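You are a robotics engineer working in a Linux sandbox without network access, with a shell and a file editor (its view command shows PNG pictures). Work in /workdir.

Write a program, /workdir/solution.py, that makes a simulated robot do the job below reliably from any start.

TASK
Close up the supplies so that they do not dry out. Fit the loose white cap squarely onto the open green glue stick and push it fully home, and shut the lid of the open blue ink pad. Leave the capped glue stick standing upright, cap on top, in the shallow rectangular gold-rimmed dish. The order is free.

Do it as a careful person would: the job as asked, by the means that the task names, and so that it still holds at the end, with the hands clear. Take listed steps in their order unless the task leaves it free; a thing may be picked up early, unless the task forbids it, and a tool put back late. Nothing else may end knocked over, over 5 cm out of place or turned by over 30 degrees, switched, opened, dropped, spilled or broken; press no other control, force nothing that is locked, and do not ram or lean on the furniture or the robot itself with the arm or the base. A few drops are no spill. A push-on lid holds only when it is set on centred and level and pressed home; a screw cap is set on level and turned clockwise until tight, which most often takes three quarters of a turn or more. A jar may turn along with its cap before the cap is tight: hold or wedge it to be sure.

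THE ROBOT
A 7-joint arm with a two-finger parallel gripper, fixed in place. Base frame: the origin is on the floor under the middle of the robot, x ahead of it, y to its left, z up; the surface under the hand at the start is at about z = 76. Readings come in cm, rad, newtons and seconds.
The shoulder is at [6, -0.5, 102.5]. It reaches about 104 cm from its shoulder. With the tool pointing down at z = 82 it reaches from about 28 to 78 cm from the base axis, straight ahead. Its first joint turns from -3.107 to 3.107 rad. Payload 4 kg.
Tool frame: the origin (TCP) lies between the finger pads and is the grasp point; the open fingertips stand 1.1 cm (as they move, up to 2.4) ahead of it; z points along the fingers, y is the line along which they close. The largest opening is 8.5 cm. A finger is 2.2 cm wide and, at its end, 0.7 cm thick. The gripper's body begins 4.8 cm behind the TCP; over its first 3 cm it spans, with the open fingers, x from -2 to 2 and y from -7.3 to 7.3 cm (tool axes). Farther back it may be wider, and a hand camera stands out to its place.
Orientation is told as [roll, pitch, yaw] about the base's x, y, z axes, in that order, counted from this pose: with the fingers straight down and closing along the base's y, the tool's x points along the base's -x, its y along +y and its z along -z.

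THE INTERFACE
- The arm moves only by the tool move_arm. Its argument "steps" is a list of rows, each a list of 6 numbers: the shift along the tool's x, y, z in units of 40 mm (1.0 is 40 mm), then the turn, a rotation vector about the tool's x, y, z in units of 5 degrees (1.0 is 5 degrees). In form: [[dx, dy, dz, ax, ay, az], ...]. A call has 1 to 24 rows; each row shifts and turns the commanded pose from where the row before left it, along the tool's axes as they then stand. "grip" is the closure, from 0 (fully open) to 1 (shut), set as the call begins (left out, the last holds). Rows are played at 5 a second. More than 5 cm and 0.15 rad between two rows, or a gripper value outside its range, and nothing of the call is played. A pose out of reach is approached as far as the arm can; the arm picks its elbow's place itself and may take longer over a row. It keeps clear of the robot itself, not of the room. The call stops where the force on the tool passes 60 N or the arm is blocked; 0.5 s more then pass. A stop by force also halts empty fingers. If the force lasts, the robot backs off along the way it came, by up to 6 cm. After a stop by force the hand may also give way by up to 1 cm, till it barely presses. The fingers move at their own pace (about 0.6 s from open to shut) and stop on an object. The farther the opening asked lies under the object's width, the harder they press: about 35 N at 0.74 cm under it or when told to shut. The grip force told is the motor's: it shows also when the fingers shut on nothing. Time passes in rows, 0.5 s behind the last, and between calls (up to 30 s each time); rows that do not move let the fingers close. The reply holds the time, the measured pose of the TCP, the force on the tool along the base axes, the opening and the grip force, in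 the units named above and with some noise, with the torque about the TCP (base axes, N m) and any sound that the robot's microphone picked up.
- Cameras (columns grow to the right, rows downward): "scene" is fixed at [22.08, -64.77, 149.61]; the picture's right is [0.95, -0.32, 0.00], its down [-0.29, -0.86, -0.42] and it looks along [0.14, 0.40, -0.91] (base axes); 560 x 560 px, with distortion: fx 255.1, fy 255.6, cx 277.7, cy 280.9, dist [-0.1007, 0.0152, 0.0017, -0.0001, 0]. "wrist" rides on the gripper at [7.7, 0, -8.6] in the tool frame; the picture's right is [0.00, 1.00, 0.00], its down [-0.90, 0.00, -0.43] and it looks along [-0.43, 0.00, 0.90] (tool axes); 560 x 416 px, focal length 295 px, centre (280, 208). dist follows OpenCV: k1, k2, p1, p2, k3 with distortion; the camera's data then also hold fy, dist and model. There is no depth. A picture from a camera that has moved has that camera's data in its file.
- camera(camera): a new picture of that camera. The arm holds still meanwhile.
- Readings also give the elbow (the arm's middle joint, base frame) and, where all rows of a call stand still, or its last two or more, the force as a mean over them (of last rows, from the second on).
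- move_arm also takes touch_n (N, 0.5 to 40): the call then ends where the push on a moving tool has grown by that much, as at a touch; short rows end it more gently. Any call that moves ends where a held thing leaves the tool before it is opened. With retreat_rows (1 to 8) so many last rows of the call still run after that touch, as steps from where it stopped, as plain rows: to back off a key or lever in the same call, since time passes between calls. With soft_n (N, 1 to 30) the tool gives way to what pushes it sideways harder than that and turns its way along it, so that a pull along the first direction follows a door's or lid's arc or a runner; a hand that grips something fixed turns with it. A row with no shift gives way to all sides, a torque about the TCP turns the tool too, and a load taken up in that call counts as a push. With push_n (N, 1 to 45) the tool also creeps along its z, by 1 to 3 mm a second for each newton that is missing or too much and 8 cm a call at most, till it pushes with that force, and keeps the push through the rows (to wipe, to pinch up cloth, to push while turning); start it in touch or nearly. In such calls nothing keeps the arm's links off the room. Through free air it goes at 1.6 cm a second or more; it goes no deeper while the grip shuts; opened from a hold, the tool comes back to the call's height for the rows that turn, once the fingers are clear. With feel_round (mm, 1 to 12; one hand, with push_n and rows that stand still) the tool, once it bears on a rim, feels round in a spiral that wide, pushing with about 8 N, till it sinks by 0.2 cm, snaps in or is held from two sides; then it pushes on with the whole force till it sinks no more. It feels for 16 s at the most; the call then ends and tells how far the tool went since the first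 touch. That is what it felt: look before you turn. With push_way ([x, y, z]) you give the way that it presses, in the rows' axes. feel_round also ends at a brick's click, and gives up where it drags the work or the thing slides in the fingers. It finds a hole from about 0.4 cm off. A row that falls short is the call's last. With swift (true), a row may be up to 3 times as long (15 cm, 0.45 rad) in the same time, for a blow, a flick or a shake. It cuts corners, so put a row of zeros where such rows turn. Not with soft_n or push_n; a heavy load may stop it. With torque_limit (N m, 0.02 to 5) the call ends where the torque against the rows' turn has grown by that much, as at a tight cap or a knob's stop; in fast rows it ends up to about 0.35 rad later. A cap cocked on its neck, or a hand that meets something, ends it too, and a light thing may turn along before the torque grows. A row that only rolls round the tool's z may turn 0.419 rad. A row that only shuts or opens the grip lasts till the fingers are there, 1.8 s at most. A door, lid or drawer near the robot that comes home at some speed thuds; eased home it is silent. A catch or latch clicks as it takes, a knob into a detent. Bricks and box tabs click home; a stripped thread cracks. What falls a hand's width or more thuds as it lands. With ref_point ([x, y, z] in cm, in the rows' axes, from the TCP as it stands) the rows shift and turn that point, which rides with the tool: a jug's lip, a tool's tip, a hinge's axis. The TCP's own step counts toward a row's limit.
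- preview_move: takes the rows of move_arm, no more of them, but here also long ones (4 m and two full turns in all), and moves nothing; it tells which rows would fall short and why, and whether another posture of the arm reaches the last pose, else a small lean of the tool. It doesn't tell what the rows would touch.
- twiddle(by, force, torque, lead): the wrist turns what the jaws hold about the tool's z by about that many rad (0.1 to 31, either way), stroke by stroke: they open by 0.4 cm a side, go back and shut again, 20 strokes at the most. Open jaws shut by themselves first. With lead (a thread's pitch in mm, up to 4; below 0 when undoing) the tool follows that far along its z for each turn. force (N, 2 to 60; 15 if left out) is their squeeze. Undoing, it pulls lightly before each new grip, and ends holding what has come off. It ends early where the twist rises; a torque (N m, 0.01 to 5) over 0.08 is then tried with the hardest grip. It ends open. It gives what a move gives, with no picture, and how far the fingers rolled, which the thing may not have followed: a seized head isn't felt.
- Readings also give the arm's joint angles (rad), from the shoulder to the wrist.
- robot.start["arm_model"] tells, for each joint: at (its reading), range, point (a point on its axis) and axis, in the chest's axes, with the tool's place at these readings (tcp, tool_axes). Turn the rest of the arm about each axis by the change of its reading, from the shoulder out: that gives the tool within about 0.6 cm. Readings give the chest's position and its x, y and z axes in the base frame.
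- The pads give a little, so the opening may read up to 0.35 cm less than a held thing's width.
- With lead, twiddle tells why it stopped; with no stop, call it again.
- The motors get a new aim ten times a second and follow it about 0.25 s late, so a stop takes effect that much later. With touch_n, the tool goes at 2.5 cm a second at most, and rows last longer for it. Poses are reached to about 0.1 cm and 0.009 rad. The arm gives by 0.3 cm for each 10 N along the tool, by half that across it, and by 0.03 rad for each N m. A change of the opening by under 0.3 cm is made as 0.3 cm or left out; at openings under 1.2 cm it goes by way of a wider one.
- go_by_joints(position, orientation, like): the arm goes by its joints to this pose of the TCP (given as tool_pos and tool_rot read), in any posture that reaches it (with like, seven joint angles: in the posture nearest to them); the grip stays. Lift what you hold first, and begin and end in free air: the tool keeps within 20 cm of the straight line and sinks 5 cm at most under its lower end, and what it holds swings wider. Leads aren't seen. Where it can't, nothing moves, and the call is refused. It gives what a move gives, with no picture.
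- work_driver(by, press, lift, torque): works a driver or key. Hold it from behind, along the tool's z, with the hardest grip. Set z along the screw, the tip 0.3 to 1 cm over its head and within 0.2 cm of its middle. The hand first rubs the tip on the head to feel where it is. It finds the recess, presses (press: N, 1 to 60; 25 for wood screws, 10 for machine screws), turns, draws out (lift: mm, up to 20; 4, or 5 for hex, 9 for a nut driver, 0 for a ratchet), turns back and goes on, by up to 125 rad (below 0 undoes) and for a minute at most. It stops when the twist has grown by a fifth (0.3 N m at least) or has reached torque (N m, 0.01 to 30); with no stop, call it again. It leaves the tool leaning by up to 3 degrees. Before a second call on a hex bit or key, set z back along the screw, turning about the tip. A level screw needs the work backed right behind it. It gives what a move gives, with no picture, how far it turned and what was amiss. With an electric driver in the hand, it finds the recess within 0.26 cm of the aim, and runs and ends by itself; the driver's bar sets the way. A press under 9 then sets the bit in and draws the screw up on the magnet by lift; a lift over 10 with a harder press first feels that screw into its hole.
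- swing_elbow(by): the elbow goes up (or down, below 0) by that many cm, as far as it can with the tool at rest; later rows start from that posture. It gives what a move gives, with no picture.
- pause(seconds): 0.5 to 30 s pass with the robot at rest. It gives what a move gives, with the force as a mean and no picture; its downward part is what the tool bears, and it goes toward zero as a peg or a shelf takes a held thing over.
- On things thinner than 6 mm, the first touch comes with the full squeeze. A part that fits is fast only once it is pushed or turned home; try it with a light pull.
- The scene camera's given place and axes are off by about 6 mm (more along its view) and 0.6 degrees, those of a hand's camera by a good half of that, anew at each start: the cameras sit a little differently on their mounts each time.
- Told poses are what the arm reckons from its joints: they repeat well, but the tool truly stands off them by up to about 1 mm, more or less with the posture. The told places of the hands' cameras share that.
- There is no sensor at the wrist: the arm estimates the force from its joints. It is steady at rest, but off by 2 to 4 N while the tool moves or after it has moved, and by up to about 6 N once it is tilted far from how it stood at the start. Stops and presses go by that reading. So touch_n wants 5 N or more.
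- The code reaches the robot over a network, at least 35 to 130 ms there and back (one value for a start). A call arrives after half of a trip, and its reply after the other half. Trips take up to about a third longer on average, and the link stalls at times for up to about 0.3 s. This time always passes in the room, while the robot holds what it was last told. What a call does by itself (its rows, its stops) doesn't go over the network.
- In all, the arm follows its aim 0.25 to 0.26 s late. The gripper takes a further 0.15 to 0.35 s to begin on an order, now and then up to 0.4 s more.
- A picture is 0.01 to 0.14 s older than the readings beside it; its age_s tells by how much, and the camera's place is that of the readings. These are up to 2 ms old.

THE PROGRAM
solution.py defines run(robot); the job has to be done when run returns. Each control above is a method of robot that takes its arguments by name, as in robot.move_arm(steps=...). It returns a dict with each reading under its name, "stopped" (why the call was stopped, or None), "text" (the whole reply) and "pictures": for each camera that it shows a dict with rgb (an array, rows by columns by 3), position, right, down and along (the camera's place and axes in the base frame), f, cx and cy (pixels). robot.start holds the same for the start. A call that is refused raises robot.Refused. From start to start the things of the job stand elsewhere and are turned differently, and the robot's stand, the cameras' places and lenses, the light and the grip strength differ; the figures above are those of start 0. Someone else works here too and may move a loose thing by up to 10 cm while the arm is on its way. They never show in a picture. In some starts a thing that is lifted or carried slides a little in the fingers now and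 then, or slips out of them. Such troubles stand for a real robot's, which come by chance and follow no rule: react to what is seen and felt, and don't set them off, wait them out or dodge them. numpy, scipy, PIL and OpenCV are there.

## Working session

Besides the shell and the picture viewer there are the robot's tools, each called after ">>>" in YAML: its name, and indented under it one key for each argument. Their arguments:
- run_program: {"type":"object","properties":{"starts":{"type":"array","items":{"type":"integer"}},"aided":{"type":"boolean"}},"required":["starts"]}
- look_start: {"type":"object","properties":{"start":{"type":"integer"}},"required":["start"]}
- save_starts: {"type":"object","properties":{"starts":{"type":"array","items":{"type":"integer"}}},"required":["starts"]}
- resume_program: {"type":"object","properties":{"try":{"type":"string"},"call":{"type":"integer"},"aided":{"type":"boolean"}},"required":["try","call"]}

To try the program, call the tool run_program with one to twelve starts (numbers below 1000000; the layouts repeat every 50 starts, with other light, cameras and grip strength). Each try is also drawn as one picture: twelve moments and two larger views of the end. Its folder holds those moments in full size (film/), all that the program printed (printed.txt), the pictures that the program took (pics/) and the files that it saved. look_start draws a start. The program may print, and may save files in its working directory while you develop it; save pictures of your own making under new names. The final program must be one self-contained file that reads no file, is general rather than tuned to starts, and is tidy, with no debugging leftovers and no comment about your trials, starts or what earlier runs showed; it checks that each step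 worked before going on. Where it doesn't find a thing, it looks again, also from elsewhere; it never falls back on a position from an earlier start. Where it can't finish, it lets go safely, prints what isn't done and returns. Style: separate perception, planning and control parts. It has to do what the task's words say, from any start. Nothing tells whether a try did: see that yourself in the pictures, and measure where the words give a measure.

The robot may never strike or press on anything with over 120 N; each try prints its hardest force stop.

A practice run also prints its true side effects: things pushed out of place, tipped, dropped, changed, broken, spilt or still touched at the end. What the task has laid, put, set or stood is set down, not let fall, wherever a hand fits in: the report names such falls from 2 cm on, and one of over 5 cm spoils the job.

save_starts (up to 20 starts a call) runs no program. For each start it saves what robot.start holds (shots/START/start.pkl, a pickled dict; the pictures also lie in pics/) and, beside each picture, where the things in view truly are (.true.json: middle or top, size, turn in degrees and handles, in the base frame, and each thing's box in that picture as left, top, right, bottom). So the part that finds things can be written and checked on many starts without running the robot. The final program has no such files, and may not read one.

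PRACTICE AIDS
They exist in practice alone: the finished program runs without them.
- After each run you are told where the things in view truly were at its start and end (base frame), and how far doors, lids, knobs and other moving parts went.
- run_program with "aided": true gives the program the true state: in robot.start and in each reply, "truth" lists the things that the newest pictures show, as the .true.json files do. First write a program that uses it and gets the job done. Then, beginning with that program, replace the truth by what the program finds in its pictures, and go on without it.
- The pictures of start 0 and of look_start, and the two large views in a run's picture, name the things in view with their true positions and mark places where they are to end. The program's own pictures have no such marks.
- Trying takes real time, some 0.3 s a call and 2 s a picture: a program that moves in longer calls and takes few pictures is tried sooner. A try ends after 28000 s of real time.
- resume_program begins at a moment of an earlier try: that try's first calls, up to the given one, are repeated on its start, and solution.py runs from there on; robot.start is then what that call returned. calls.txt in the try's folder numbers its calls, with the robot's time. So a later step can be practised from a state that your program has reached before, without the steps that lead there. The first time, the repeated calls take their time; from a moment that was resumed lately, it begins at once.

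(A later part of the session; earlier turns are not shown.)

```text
truly, at the start (base frame, cm): glue stick middle [44.2, 28.7, 80.1], turned -7.0 degrees; blue ink pad lid middle [75.0, 16.3, 80.5], turned to 110.1 degrees (shut 0.0, open 150.0); gold-rimmed dish middle [85.7, -35.9, 77.1], turned 180.0 degrees; memories stamp middle [45.0, -18.0, 77.5], turned 175.0 degrees; hello stamp middle [55.0, -18.0, 77.5], turned -176.0 degrees; red ink pad lid middle [39.0, -29.9, 77.6], turned to -0.0 degrees (shut 0.0, open 150.0); red ink pad middle [39.0, -30.0, 76.7], turned 180.0 degrees; crepe glue eraser middle [33.0, -15.0, 76.5], turned -168.0 degrees; white chipboard tag middle [44.0, -6.0, 76.1], turned 171.0 degrees; brown chipboard tag middle [54.0, -6.0, 76.1], turned -173.0 degrees; pencil middle [66.0, -18.0, 76.4], turned -92.0 degrees; red marker cap middle [64.5, -2.0, 76.8], turned 166.0 degrees; ball-tipped scoring stylus middle [67.1, -36.0, 76.4], turned 68.0 degrees; spray cleaner middle [32.0, -53.0, 89.5], turned 20.0 degrees; gold button middle [74.8, -8.7, 76.8], turned -61.0 degrees; red marker middle [65.9, 3.1, 76.8], turned 166.0 degrees
truly, at the end (base frame, cm): glue stick middle [85.2, -37.4, 80.8], turned -51.0 degrees; blue ink pad lid middle [75.1, 22.2, 77.6], turned to -0.0 degrees (shut 0.0, open 150.0); gold-rimmed dish middle [85.7, -35.9, 77.1], turned 180.0 degrees; ball-tipped scoring stylus middle [67.1, -36.0, 76.4], turned 68.0 degrees; glue stick cap middle [85.2, -37.4, 84.6], turned 154.0 degrees; pencil middle [66.0, -18.0, 76.4], turned -92.0 degrees; camper card middle [81.7, -24.7, 76.6], its own corners [[85.8, -19.8, 76.5], [78.2, -19.3, 76.7], [77.6, -29.5, 76.5], [85.1, -30.0, 76.4]], 100% lying open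; card with little trees middle [82.2, -25.4, 76.5], its own corners [[86.1, -20.3, 76.4], [78.5, -20.3, 76.6], [78.4, -30.4, 76.3], [86.0, -30.5, 76.3]], 100% lying open; peach striped card middle [83.1, -25.2, 76.3], its own corners [[86.8, -20.0, 76.3], [79.3, -20.1, 76.6], [79.4, -30.3, 76.3], [86.9, -30.2, 76.3]], 100% lying open; gold diamond charm middle [83.8, -33.2, 76.8], turned -155.0 degrees; width stop middle [86.4, -27.3, 78.0], slid to 0.0 (shut 0.0, open 9.0); hello stamp middle [55.0, -18.0, 77.5], turned -176.0 degrees; black offcut middle [81.9, -15.6, 76.6], its own corners [[84.7, -10.7, 76.4], [76.4, -14.5, 76.3], [79.1, -20.5, 76.5], [87.4, -16.8, 76.5]], 100% lying open; gold aeroplane middle [87.8, -34.1, 76.8], turned -158.0 degrees; gold button middle [74.8, -8.7, 76.8], turned -61.0 degrees; bead cup middle [68.0, -53.0, 79.3], turned 180.0 degrees
truly, parts that move: blue ink pad lid turns from 0 (shut) to 150 (open) degrees: 110.1 at the start, -0 to 110.1 on the way, -0 at the end; red ink pad lid turns from 0 (shut) to 150 (open) degrees: -0 at the start, -0 to -0 on the way, -0 at the end; daylight lamp switch rocker turns from -7 (shut) to 7 (open) degrees: 7 at the start, 7 to 7 on the way, 7 at the end; top left embellishment cabinet drawer slides from 0 (shut) to 125 (open) mm: 0 at the start, 0 to 0 on the way, 0 at the end; middle left embellishment cabinet drawer slides from 0 (shut) to 125 (open) mm: 0 at the start, 0 to 0 on the way, 0 at the end; bottom left embellishment cabinet drawer slides from 0 (shut) to 125 (open) mm: 0 at the start, 0 to 0 on the way, 0 at the end; spray cleaner trigger turns from 0 (shut) to 20 (open) degrees: -0 at the start, -0 to -0 on the way, -0 at the end; trimmer rail turns from 0 (shut) to 100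 (open) degrees: -0 at the start, -0 to -0 on the way, -0 at the end
Done.

start 244: the program ran to its end; ended at 249 s after 108 calls; force stops 0; side effects: none; picture: runs/034_start244/film.png
truly, at the start (base frame, cm): glue stick middle [36.7, 0.9, 80.1], turned -30.0 degrees; blue ink pad lid middle [75.0, 16.3, 80.5], turned to 110.1 degrees (shut 0.0, open 150.0); gold-rimmed dish middle [85.7, -35.9, 77.1], turned 180.0 degrees; red ink pad lid middle [39.0, -29.9, 77.6], turned to -0.0 degrees (shut 0.0, open 150.0); red ink pad middle [39.0, -30.0, 76.7], turned 180.0 degrees; spray cleaner trigger middle [28.5, -54.3, 98.5], turned to -0.0 degrees (shut 0.0, open 20.0); memories stamp middle [45.0, -18.0, 77.5], turned 175.0 degrees; spray cleaner middle [32.0, -53.0, 89.5], turned 20.0 degrees; daylight lamp switch rocker middle [36.0, -61.0, 106.3], turned to 7.0 degrees (shut -7.0, open 7.0); hello stamp middle [55.0, -18.0, 77.5], turned -176.0 degrees; crepe glue eraser middle [33.0, -15.0, 76.5], turned -168.0 degrees; felt wiping block middle [45.0, -54.0, 77.4], turned -172.0 degrees; small white bowl middle [57.0, -52.0, 78.1], turned 180.0 degrees; ball-tipped scoring stylus middle [67.1, -36.0, 76.4], turned 68.0 degrees; pencil middle [66.0, -18.0, 76.4], turned -92.0 degrees; white chipboard tag middle [44.0, -6.0, 76.1], turned 171.0 degrees
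truly, at the end (base frame, cm): glue stick middle [85.1, -37.4, 80.8], turned -43.0 degrees; blue ink pad lid middle [75.1, 22.2, 77.6], turned to -0.0 degrees (shut 0.0, open 150.0); gold-rimmed dish middle [85.7, -35.9, 77.1], turned 180.0 degrees; ball-tipped scoring stylus middle [67.1, -36.0, 76.4], turned 68.0 degrees; glue stick cap middle [85.1, -37.4, 84.6], turned 152.0 degrees; pencil middle [66.0, -18.0, 76.4], turned -92.0 degrees; camper card middle [81.7, -24.7, 76.6], its own corners [[85.8, -19.8, 76.5], [78.2, -19.3, 76.7], [77.6, -29.5, 76.5], [85.1, -30.0, 76.4]], 100% lying open; card with little trees middle [82.2, -25.4, 76.5], its own corners [[86.1, -20.3, 76.4], [78.5, -20.3, 76.6], [78.4, -30.4, 76.3], [86.0, -30.5, 76.3]], 100% lying open; peach striped card middle [83.1, -25.2, 76.3], its own corners [[86.8, -20.0, 76.3], [79.3, -20.1, 76.6], [79.4, -30.3, 76.3], [86.9, -30.2, 76.3]], 100% lying open; gold diamond charm middle [83.8, -33.2, 76.8], turned -155.0 degrees; width stop middle [86.4, -27.3, 78.0], slid to 0.0 (shut 0.0, open 9.0); hello stamp middle [55.0, -18.0, 77.5], turned -176.0 degrees; black offcut middle [81.9, -15.6, 76.6], its own corners [[84.7, -10.7, 76.4], [76.4, -14.5, 76.3], [79.1, -20.5, 76.5], [87.4, -16.8, 76.5]], 100% lying open; gold aeroplane middle [87.8, -34.1, 76.8], turned -158.0 degrees; clear charm box middle [77.2, -6.5, 77.6], turned 168.0 degrees; bead cup middle [68.0, -53.0, 79.3], turned 180.0 degrees
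truly, parts that move: blue ink pad lid turns from 0 (shut) to 150 (open) degrees: 110.1 at the start, -0 to 110.1 on the way, -0 at the end; red ink pad lid turns from 0 (shut) to 150 (open) degrees: -0 at the start, -0 to -0 on the way, -0 at the end; spray cleaner trigger turns from 0 (shut) to 20 (open) degrees: -0 at the start, -0 to -0 on the way, -0 at the end; daylight lamp switch rocker turns from -7 (shut) to 7 (open) degrees: 7 at the start, 7 to 7 on the way, 7 at the end; top left embellishment cabinet drawer slides from 0 (shut) to 125 (open) mm: 0 at the start, 0 to 0 on the way, 0 at the end; bottom left embellishment cabinet drawer slides from 0 (shut) to 125 (open) mm: 0 at the start, 0 to 0 on the way, 0 at the end; top middle embellishment cabinet drawer slides from 0 (shut) to 125 (open) mm: 0 at the start, 0 to 0 on the way, 0 at the end; middle middle embellishment cabinet drawer slides from 0 (shut) to 125 (open) mm: 0 at the start, 0 to 0 on the way, 0 at the end
Done.

start 245: the program ran to its end; ended at 246 s after 110 calls; force stops 0; side effects: none; picture: runs/034_start245/film.png
truly, at the start (base frame, cm): glue stick middle [50.8, 30.0, 80.1], turned -51.0 degrees; blue ink pad lid middle [75.0, 16.3, 80.5], turned to 110.1 degrees (shut 0.0, open 150.0); gold-rimmed dish middle [85.7, -35.9, 77.1], turned 180.0 degrees; memories stamp middle [45.0, -18.0, 77.5], turned 175.0 degrees; hello stamp middle [55.0, -18.0, 77.5], turned -176.0 degrees; white chipboard tag middle [44.0, -6.0, 76.1], turned 171.0 degrees; crepe glue eraser middle [33.0, -15.0, 76.5], turned -168.0 degrees; brown chipboard tag middle [54.0, -6.0, 76.1], turned -173.0 degrees; red ink pad lid middle [39.0, -29.9, 77.6], turned to -0.0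 degrees (shut 0.0, open 150.0); red ink pad middle [39.0, -30.0, 76.7], turned 180.0 degrees; pencil middle [66.0, -18.0, 76.4], turned -92.0 degrees; red marker cap middle [64.5, -2.0, 76.8], turned 166.0 degrees; red marker middle [65.9, 3.1, 76.8], turned 166.0 degrees; gold button middle [74.8, -8.7, 76.8], turned -61.0 degrees; ball-tipped scoring stylus middle [67.1, -36.0, 76.4], turned 68.0 degrees; spray cleaner trigger middle [28.5, -54.3, 98.5], turned to -0.0 degrees (shut 0.0, open 20.0)
truly, at the end (base frame, cm): glue stick middle [85.8, -37.7, 80.8], turned -109.0 degrees; blue ink pad lid middle [75.1, 22.2, 77.6], turned to -0.0 degrees (shut 0.0, open 150.0); gold-rimmed dish middle [85.7, -35.9, 77.1], turned 180.0 degrees; ball-tipped scoring stylus middle [67.1, -36.0, 76.4], turned 68.0 degrees; glue stick cap middle [85.8, -37.7, 84.6], turned 136.0 degrees; pencil middle [66.0, -18.0, 76.4], turned -92.0 degrees; camper card middle [81.7, -24.7, 76.6], its own corners [[85.8, -19.8, 76.5], [78.2, -19.3, 76.7], [77.6, -29.5, 76.5], [85.1, -30.0, 76.4]], 100% lying open; card with little trees middle [82.2, -25.4, 76.5], its own corners [[86.1, -20.3, 76.4], [78.5, -20.3, 76.6], [78.4, -30.4, 76.3], [86.0, -30.5, 76.3]], 100% lying open; peach striped card middle [83.1, -25.2, 76.3], its own corners [[86.8, -20.0, 76.3], [79.3, -20.1, 76.6], [79.4, -30.3, 76.3], [86.9, -30.2, 76.3]], 100% lying open; gold diamond charm middle [83.8, -33.2, 76.8], turned -155.0 degrees; width stop middle [86.4, -27.3, 78.0], slid to 0.0 (shut 0.0, open 9.0); black offcut middle [81.9, -15.6, 76.6], its own corners [[84.7, -10.7, 76.4], [76.4, -14.5, 76.3], [79.1, -20.5, 76.5], [87.4, -16.8, 76.5]], 100% lying open; hello stamp middle [55.0, -18.0, 77.5], turned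 -176.0 degrees; gold aeroplane middle [87.8, -34.1, 76.8], turned -158.0 degrees; clear charm box middle [77.2, -6.5, 77.6], turned 168.0 degrees; bead cup middle [68.0, -53.0, 79.3], turned 180.0 degrees
truly, parts that move: blue ink pad lid turns from 0 (shut) to 150 (open) degrees: 110.1 at the start, -0 to 110.1 on the way, -0 at the end; red ink pad lid turns from 0 (shut) to 150 (open) degrees: -0 at the start, -0 to -0 on the way, -0 at the end; spray cleaner trigger turns from 0 (shut) to 20 (open) degrees: -0 at the start, -0 to -0 on the way, -0 at the end; daylight lamp switch rocker turns from -7 (shut) to 7 (open) degrees: 7 at the start, 7 to 7 on the way, 7 at the end; bottom left embellishment cabinet drawer slides from 0 (shut) to 125 (open) mm: 0 at the start, 0 to 0 on the way, 0 at the end; top middle embellishment cabinet drawer slides from 0 (shut) to 125 (open) mm: 0 at the start, 0 to 0 on the way, 0 at the end; middle middle embellishment cabinet drawer slides from 0 (shut) to 125 (open) mm: 0 at the start, 0 to 0 on the way, 0 at the end; bottom middle embellishment cabinet drawer slides from 0 (shut) to 125 (open) mm: 0 at the start, 0 to 0 on the way, 0 at the end
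Done.

start 246: the program ran to its end; ended at 244 s after 108 calls; force stops 0; side effects: none; picture: runs/034_start246/film.png
truly, at the start (base frame, cm): glue stick middle [45.4, 3.7, 80.1], turned 169.0 degrees; blue ink pad lid middle [75.0, 16.3, 80.5], turned to 110.1 degrees (shut 0.0, open 150.0); gold-rimmed dish middle [85.7, -35.9, 77.1], turned 180.0 degrees; white chipboard tag middle [44.0, -6.0, 76.1], turned 171.0 degrees; brown chipboard tag middle [54.0, -6.0, 76.1], turned -173.0 degrees; memories stamp middle [45.0, -18.0, 77.5], turned 175.0 degrees; hello stamp middle [55.0, -18.0, 77.5], turned -176.0 degrees; red marker cap middle [64.5, -2.0, 76.8], turned 166.0 degrees; crepe glue eraser middle [33.0, -15.0, 76.5], turned -168.0 degrees; red marker middle [65.9, 3.1, 76.8], turned 166.0 degrees; glue stick cap middle [61.0, 18.0, 77.3], turned 180.0 degrees; pencil middle [66.0, -18.0, 76.4], turned -92.0 degrees; red ink pad lid middle [39.0, -29.9, 77.6], turned to -0.0 degrees (shut 0.0, open 150.0); red ink pad middle [39.0, -30.0, 76.7], turned 180.0 degrees; gold button middle [74.8, -8.7, 76.8], turned -61.0 degrees; gold button middle [76.1, -2.8, 76.8], turned -146.0 degrees
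truly, at the end (base frame, cm): glue stick middle [85.5, -37.8, 80.8], turned 154.0 degrees; blue ink pad lid middle [75.1, 22.1, 77.6], turned to -0.0 degrees (shut 0.0, open 150.0); gold-rimmed dish middle [85.7, -35.9, 77.1], turned 180.0 degrees; ball-tipped scoring stylus middle [67.1, -36.0, 76.4], turned 68.0 degrees; glue stick cap middle [85.5, -37.8, 84.6], turned 152.0 degrees; pencil middle [66.0, -18.0, 76.4], turned -92.0 degrees; camper card middle [81.7, -24.7, 76.6], its own corners [[85.8, -19.8, 76.5], [78.2, -19.3, 76.7], [77.6, -29.5, 76.5], [85.1, -30.0, 76.4]], 100% lying open; card with little trees middle [82.2, -25.4, 76.5], its own corners [[86.1, -20.3, 76.4], [78.5, -20.3, 76.6], [78.4, -30.4, 76.3], [86.0, -30.5, 76.3]], 100% lying open; peach striped card middle [83.1, -25.2, 76.3], its own corners [[86.8, -20.0, 76.3], [79.3, -20.1, 76.6], [79.4, -30.3, 76.3], [86.9, -30.2, 76.3]], 100% lying open; gold diamond charm middle [83.8, -33.2, 76.8], turned -155.0 degrees; width stop middle [86.4, -27.3, 78.0], slid to 0.0 (shut 0.0, open 9.0); hello stamp middle [55.0, -18.0, 77.5], turned -176.0 degrees; black offcut middle [81.9, -15.6, 76.6], its own corners [[84.7, -10.7, 76.4], [76.4, -14.5, 76.3], [79.1, -20.5, 76.5], [87.4, -16.8, 76.5]], 100% lying open; gold aeroplane middle [87.8, -34.1, 76.8], turned -158.0 degrees; gold button middle [74.8, -8.7, 76.8], turned -61.0 degrees; clear charm box middle [77.2, -6.5, 77.6], turned 168.0 degrees
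truly, parts that move: blue ink pad lid turns from 0 (shut) to 150 (open) degrees: 110.1 at the start, -0 to 110.1 on the way, -0 at the end; red ink pad lid turns from 0 (shut) to 150 (open) degrees: -0 at the start, -0 to -0 on the way, -0 at the end; spray cleaner trigger turns from 0 (shut) to 20 (open) degrees: -0 at the start, -0 to -0 on the way, -0 at the end; daylight lamp switch rocker turns from -7 (shut) to 7 (open) degrees: 7 at the start, 7 to 7 on the way, 7 at the end; middle left embellishment cabinet drawer slides from 0 (shut) to 125 (open) mm: 0 at the start, 0 to 0 on the way, 0 at the end; bottom left embellishment cabinet drawer slides from 0 (shut) to 125 (open) mm: 0 at the start, 0 to 0 on the way, 0 at the end; trimmer rail turns from 0 (shut) to 100 (open) degrees: -0 at the start, -0 to -0 on the way, -0 at the end; width stop slides from 0 (shut) to 90 (open) mm: 0 at the start, 0 to 0 on the way, 0 at the end
Done.

start 247: the program ran to its end; ended at 245 s after 112 calls; force stops 0; side effects: none; picture: runs/034_start247/film.png
truly, at the start (base frame, cm): glue stick middle [63.4, -15.8, 80.1], turned -17.0 degrees; blue ink pad lid middle [64.6, -41.5, 80.5], turned to 110.1 degrees (shut 0.0, open 150.0); gold-rimmed dish middle [35.2, -85.9, 77.1], turned 135.0 degrees; red ink pad lid middle [6.5, -48.7, 77.6], turned to -0.0 degrees (shut 0.0, open 150.0); red ink pad middle [6.4, -48.8, 76.7], turned 135.0 degrees; memories stamp middle [19.1, -44.5, 77.5], turned 130.0 degrees; crepe glue eraser middle [12.7, -33.9, 76.5], turned 147.0 degrees; hello stamp middle [26.2, -51.6, 77.5], turned 139.0 degrees; spray cleaner middle [-14.8, -60.1, 89.5], turned -25.0 degrees; white chipboard tag middle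 [26.9, -35.4, 76.1], turned 126.0 degrees; top left embellishment cabinet drawer middle [-29.2, -47.0, 108.5], slid to 0.0 (shut 0.0, open 12.5); brown chipboard tag middle [33.9, -42.4, 76.1], turned 142.0 degrees; middle left embellishment cabinet drawer middle [-29.2, -47.0, 100.8], slid to 0.0 (shut 0.0, open 12.5); pencil middle [33.9, -59.4, 76.4], turned -137.0 degrees; bottom left embellishment cabinet drawer middle [-29.2, -47.0, 93.0], slid to 0.0 (shut 0.0, open 12.5); felt wiping block middle [-6.4, -70.0, 77.4], turned 143.0 degrees
truly, at the end (base frame, cm): glue stick middle [34.3, -86.6, 80.8], turned -59.0 degrees; blue ink pad lid middle [68.7, -37.4, 77.6], turned to -0.0 degrees (shut 0.0, open 150.0); gold-rimmed dish middle [35.2, -85.9, 77.1], turned 135.0 degrees; ball-tipped scoring stylus middle [22.0, -72.9, 76.4], turned 23.0 degrees; glue stick cap middle [34.3, -86.6, 84.6], turned 108.0 degrees; pencil middle [33.9, -59.4, 76.4], turned -137.0 degrees; camper card middle [40.4, -75.2, 76.6], its own corners [[46.7, -74.7, 76.5], [41.7, -69.0, 76.7], [34.0, -75.7, 76.5], [39.0, -81.4, 76.4]], 100% lying open; card with little trees middle [40.2, -76.1, 76.5], its own corners [[46.5, -75.2, 76.4], [41.2, -69.8, 76.6], [33.9, -76.9, 76.3], [39.2, -82.4, 76.3]], 100% lying open; peach striped card middle [41.0, -76.6, 76.3], its own corners [[47.3, -75.6, 76.3], [41.8, -70.3, 76.6], [34.7, -77.5, 76.3], [40.1, -82.9, 76.3]], 100% lying open; gold diamond charm middle [35.8, -82.7, 76.8], turned 160.0 degrees; width stop middle [41.8, -80.4, 78.0], slid to 0.0 (shut 0.0, open 9.0); hello stamp middle [26.2, -51.6, 77.5], turned 139.0 degrees; black offcut middle [46.9, -69.0, 76.6], its own corners [[52.3, -67.5, 76.4], [43.8, -64.3, 76.3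], [41.4, -70.4, 76.5], [50.0, -73.7, 76.5]], 100% lying open; gold aeroplane middle [38.0, -86.2, 76.8], turned 157.0 degrees; clear charm box middle [50.0, -59.1, 77.6], turned 123.0 degrees; gold button middle [50.0, -59.4, 76.8], turned -123.0 degrees
truly, parts that move: blue ink pad lid turns from 0 (shut) to 150 (open) degrees: 110.1 at the start, -0 to 110.1 on the way, -0 at the end; red ink pad lid turns from 0 (shut) to 150 (open) degrees: -0 at the start, -0 to -0 on the way, -0 at the end; top left embellishment cabinet drawer slides from 0 (shut) to 125 (open) mm: 0 at the start, 0 to 0 on the way, 0 at the end; middle left embellishment cabinet drawer slides from 0 (shut) to 125 (open) mm: 0 at the start, 0 to 0 on the way, 0 at the end; bottom left embellishment cabinet drawer slides from 0 (shut) to 125 (open) mm: 0 at the start, 0 to 0 on the way, 0 at the end; trimmer rail turns from 0 (shut) to 100 (open) degrees: -0 at the start, -0 to -0 on the way, -0 at the end; width stop slides from 0 (shut) to 90 (open) mm: 0 at the start, 0 to 0 on the way, 0 at the end
Done.
```

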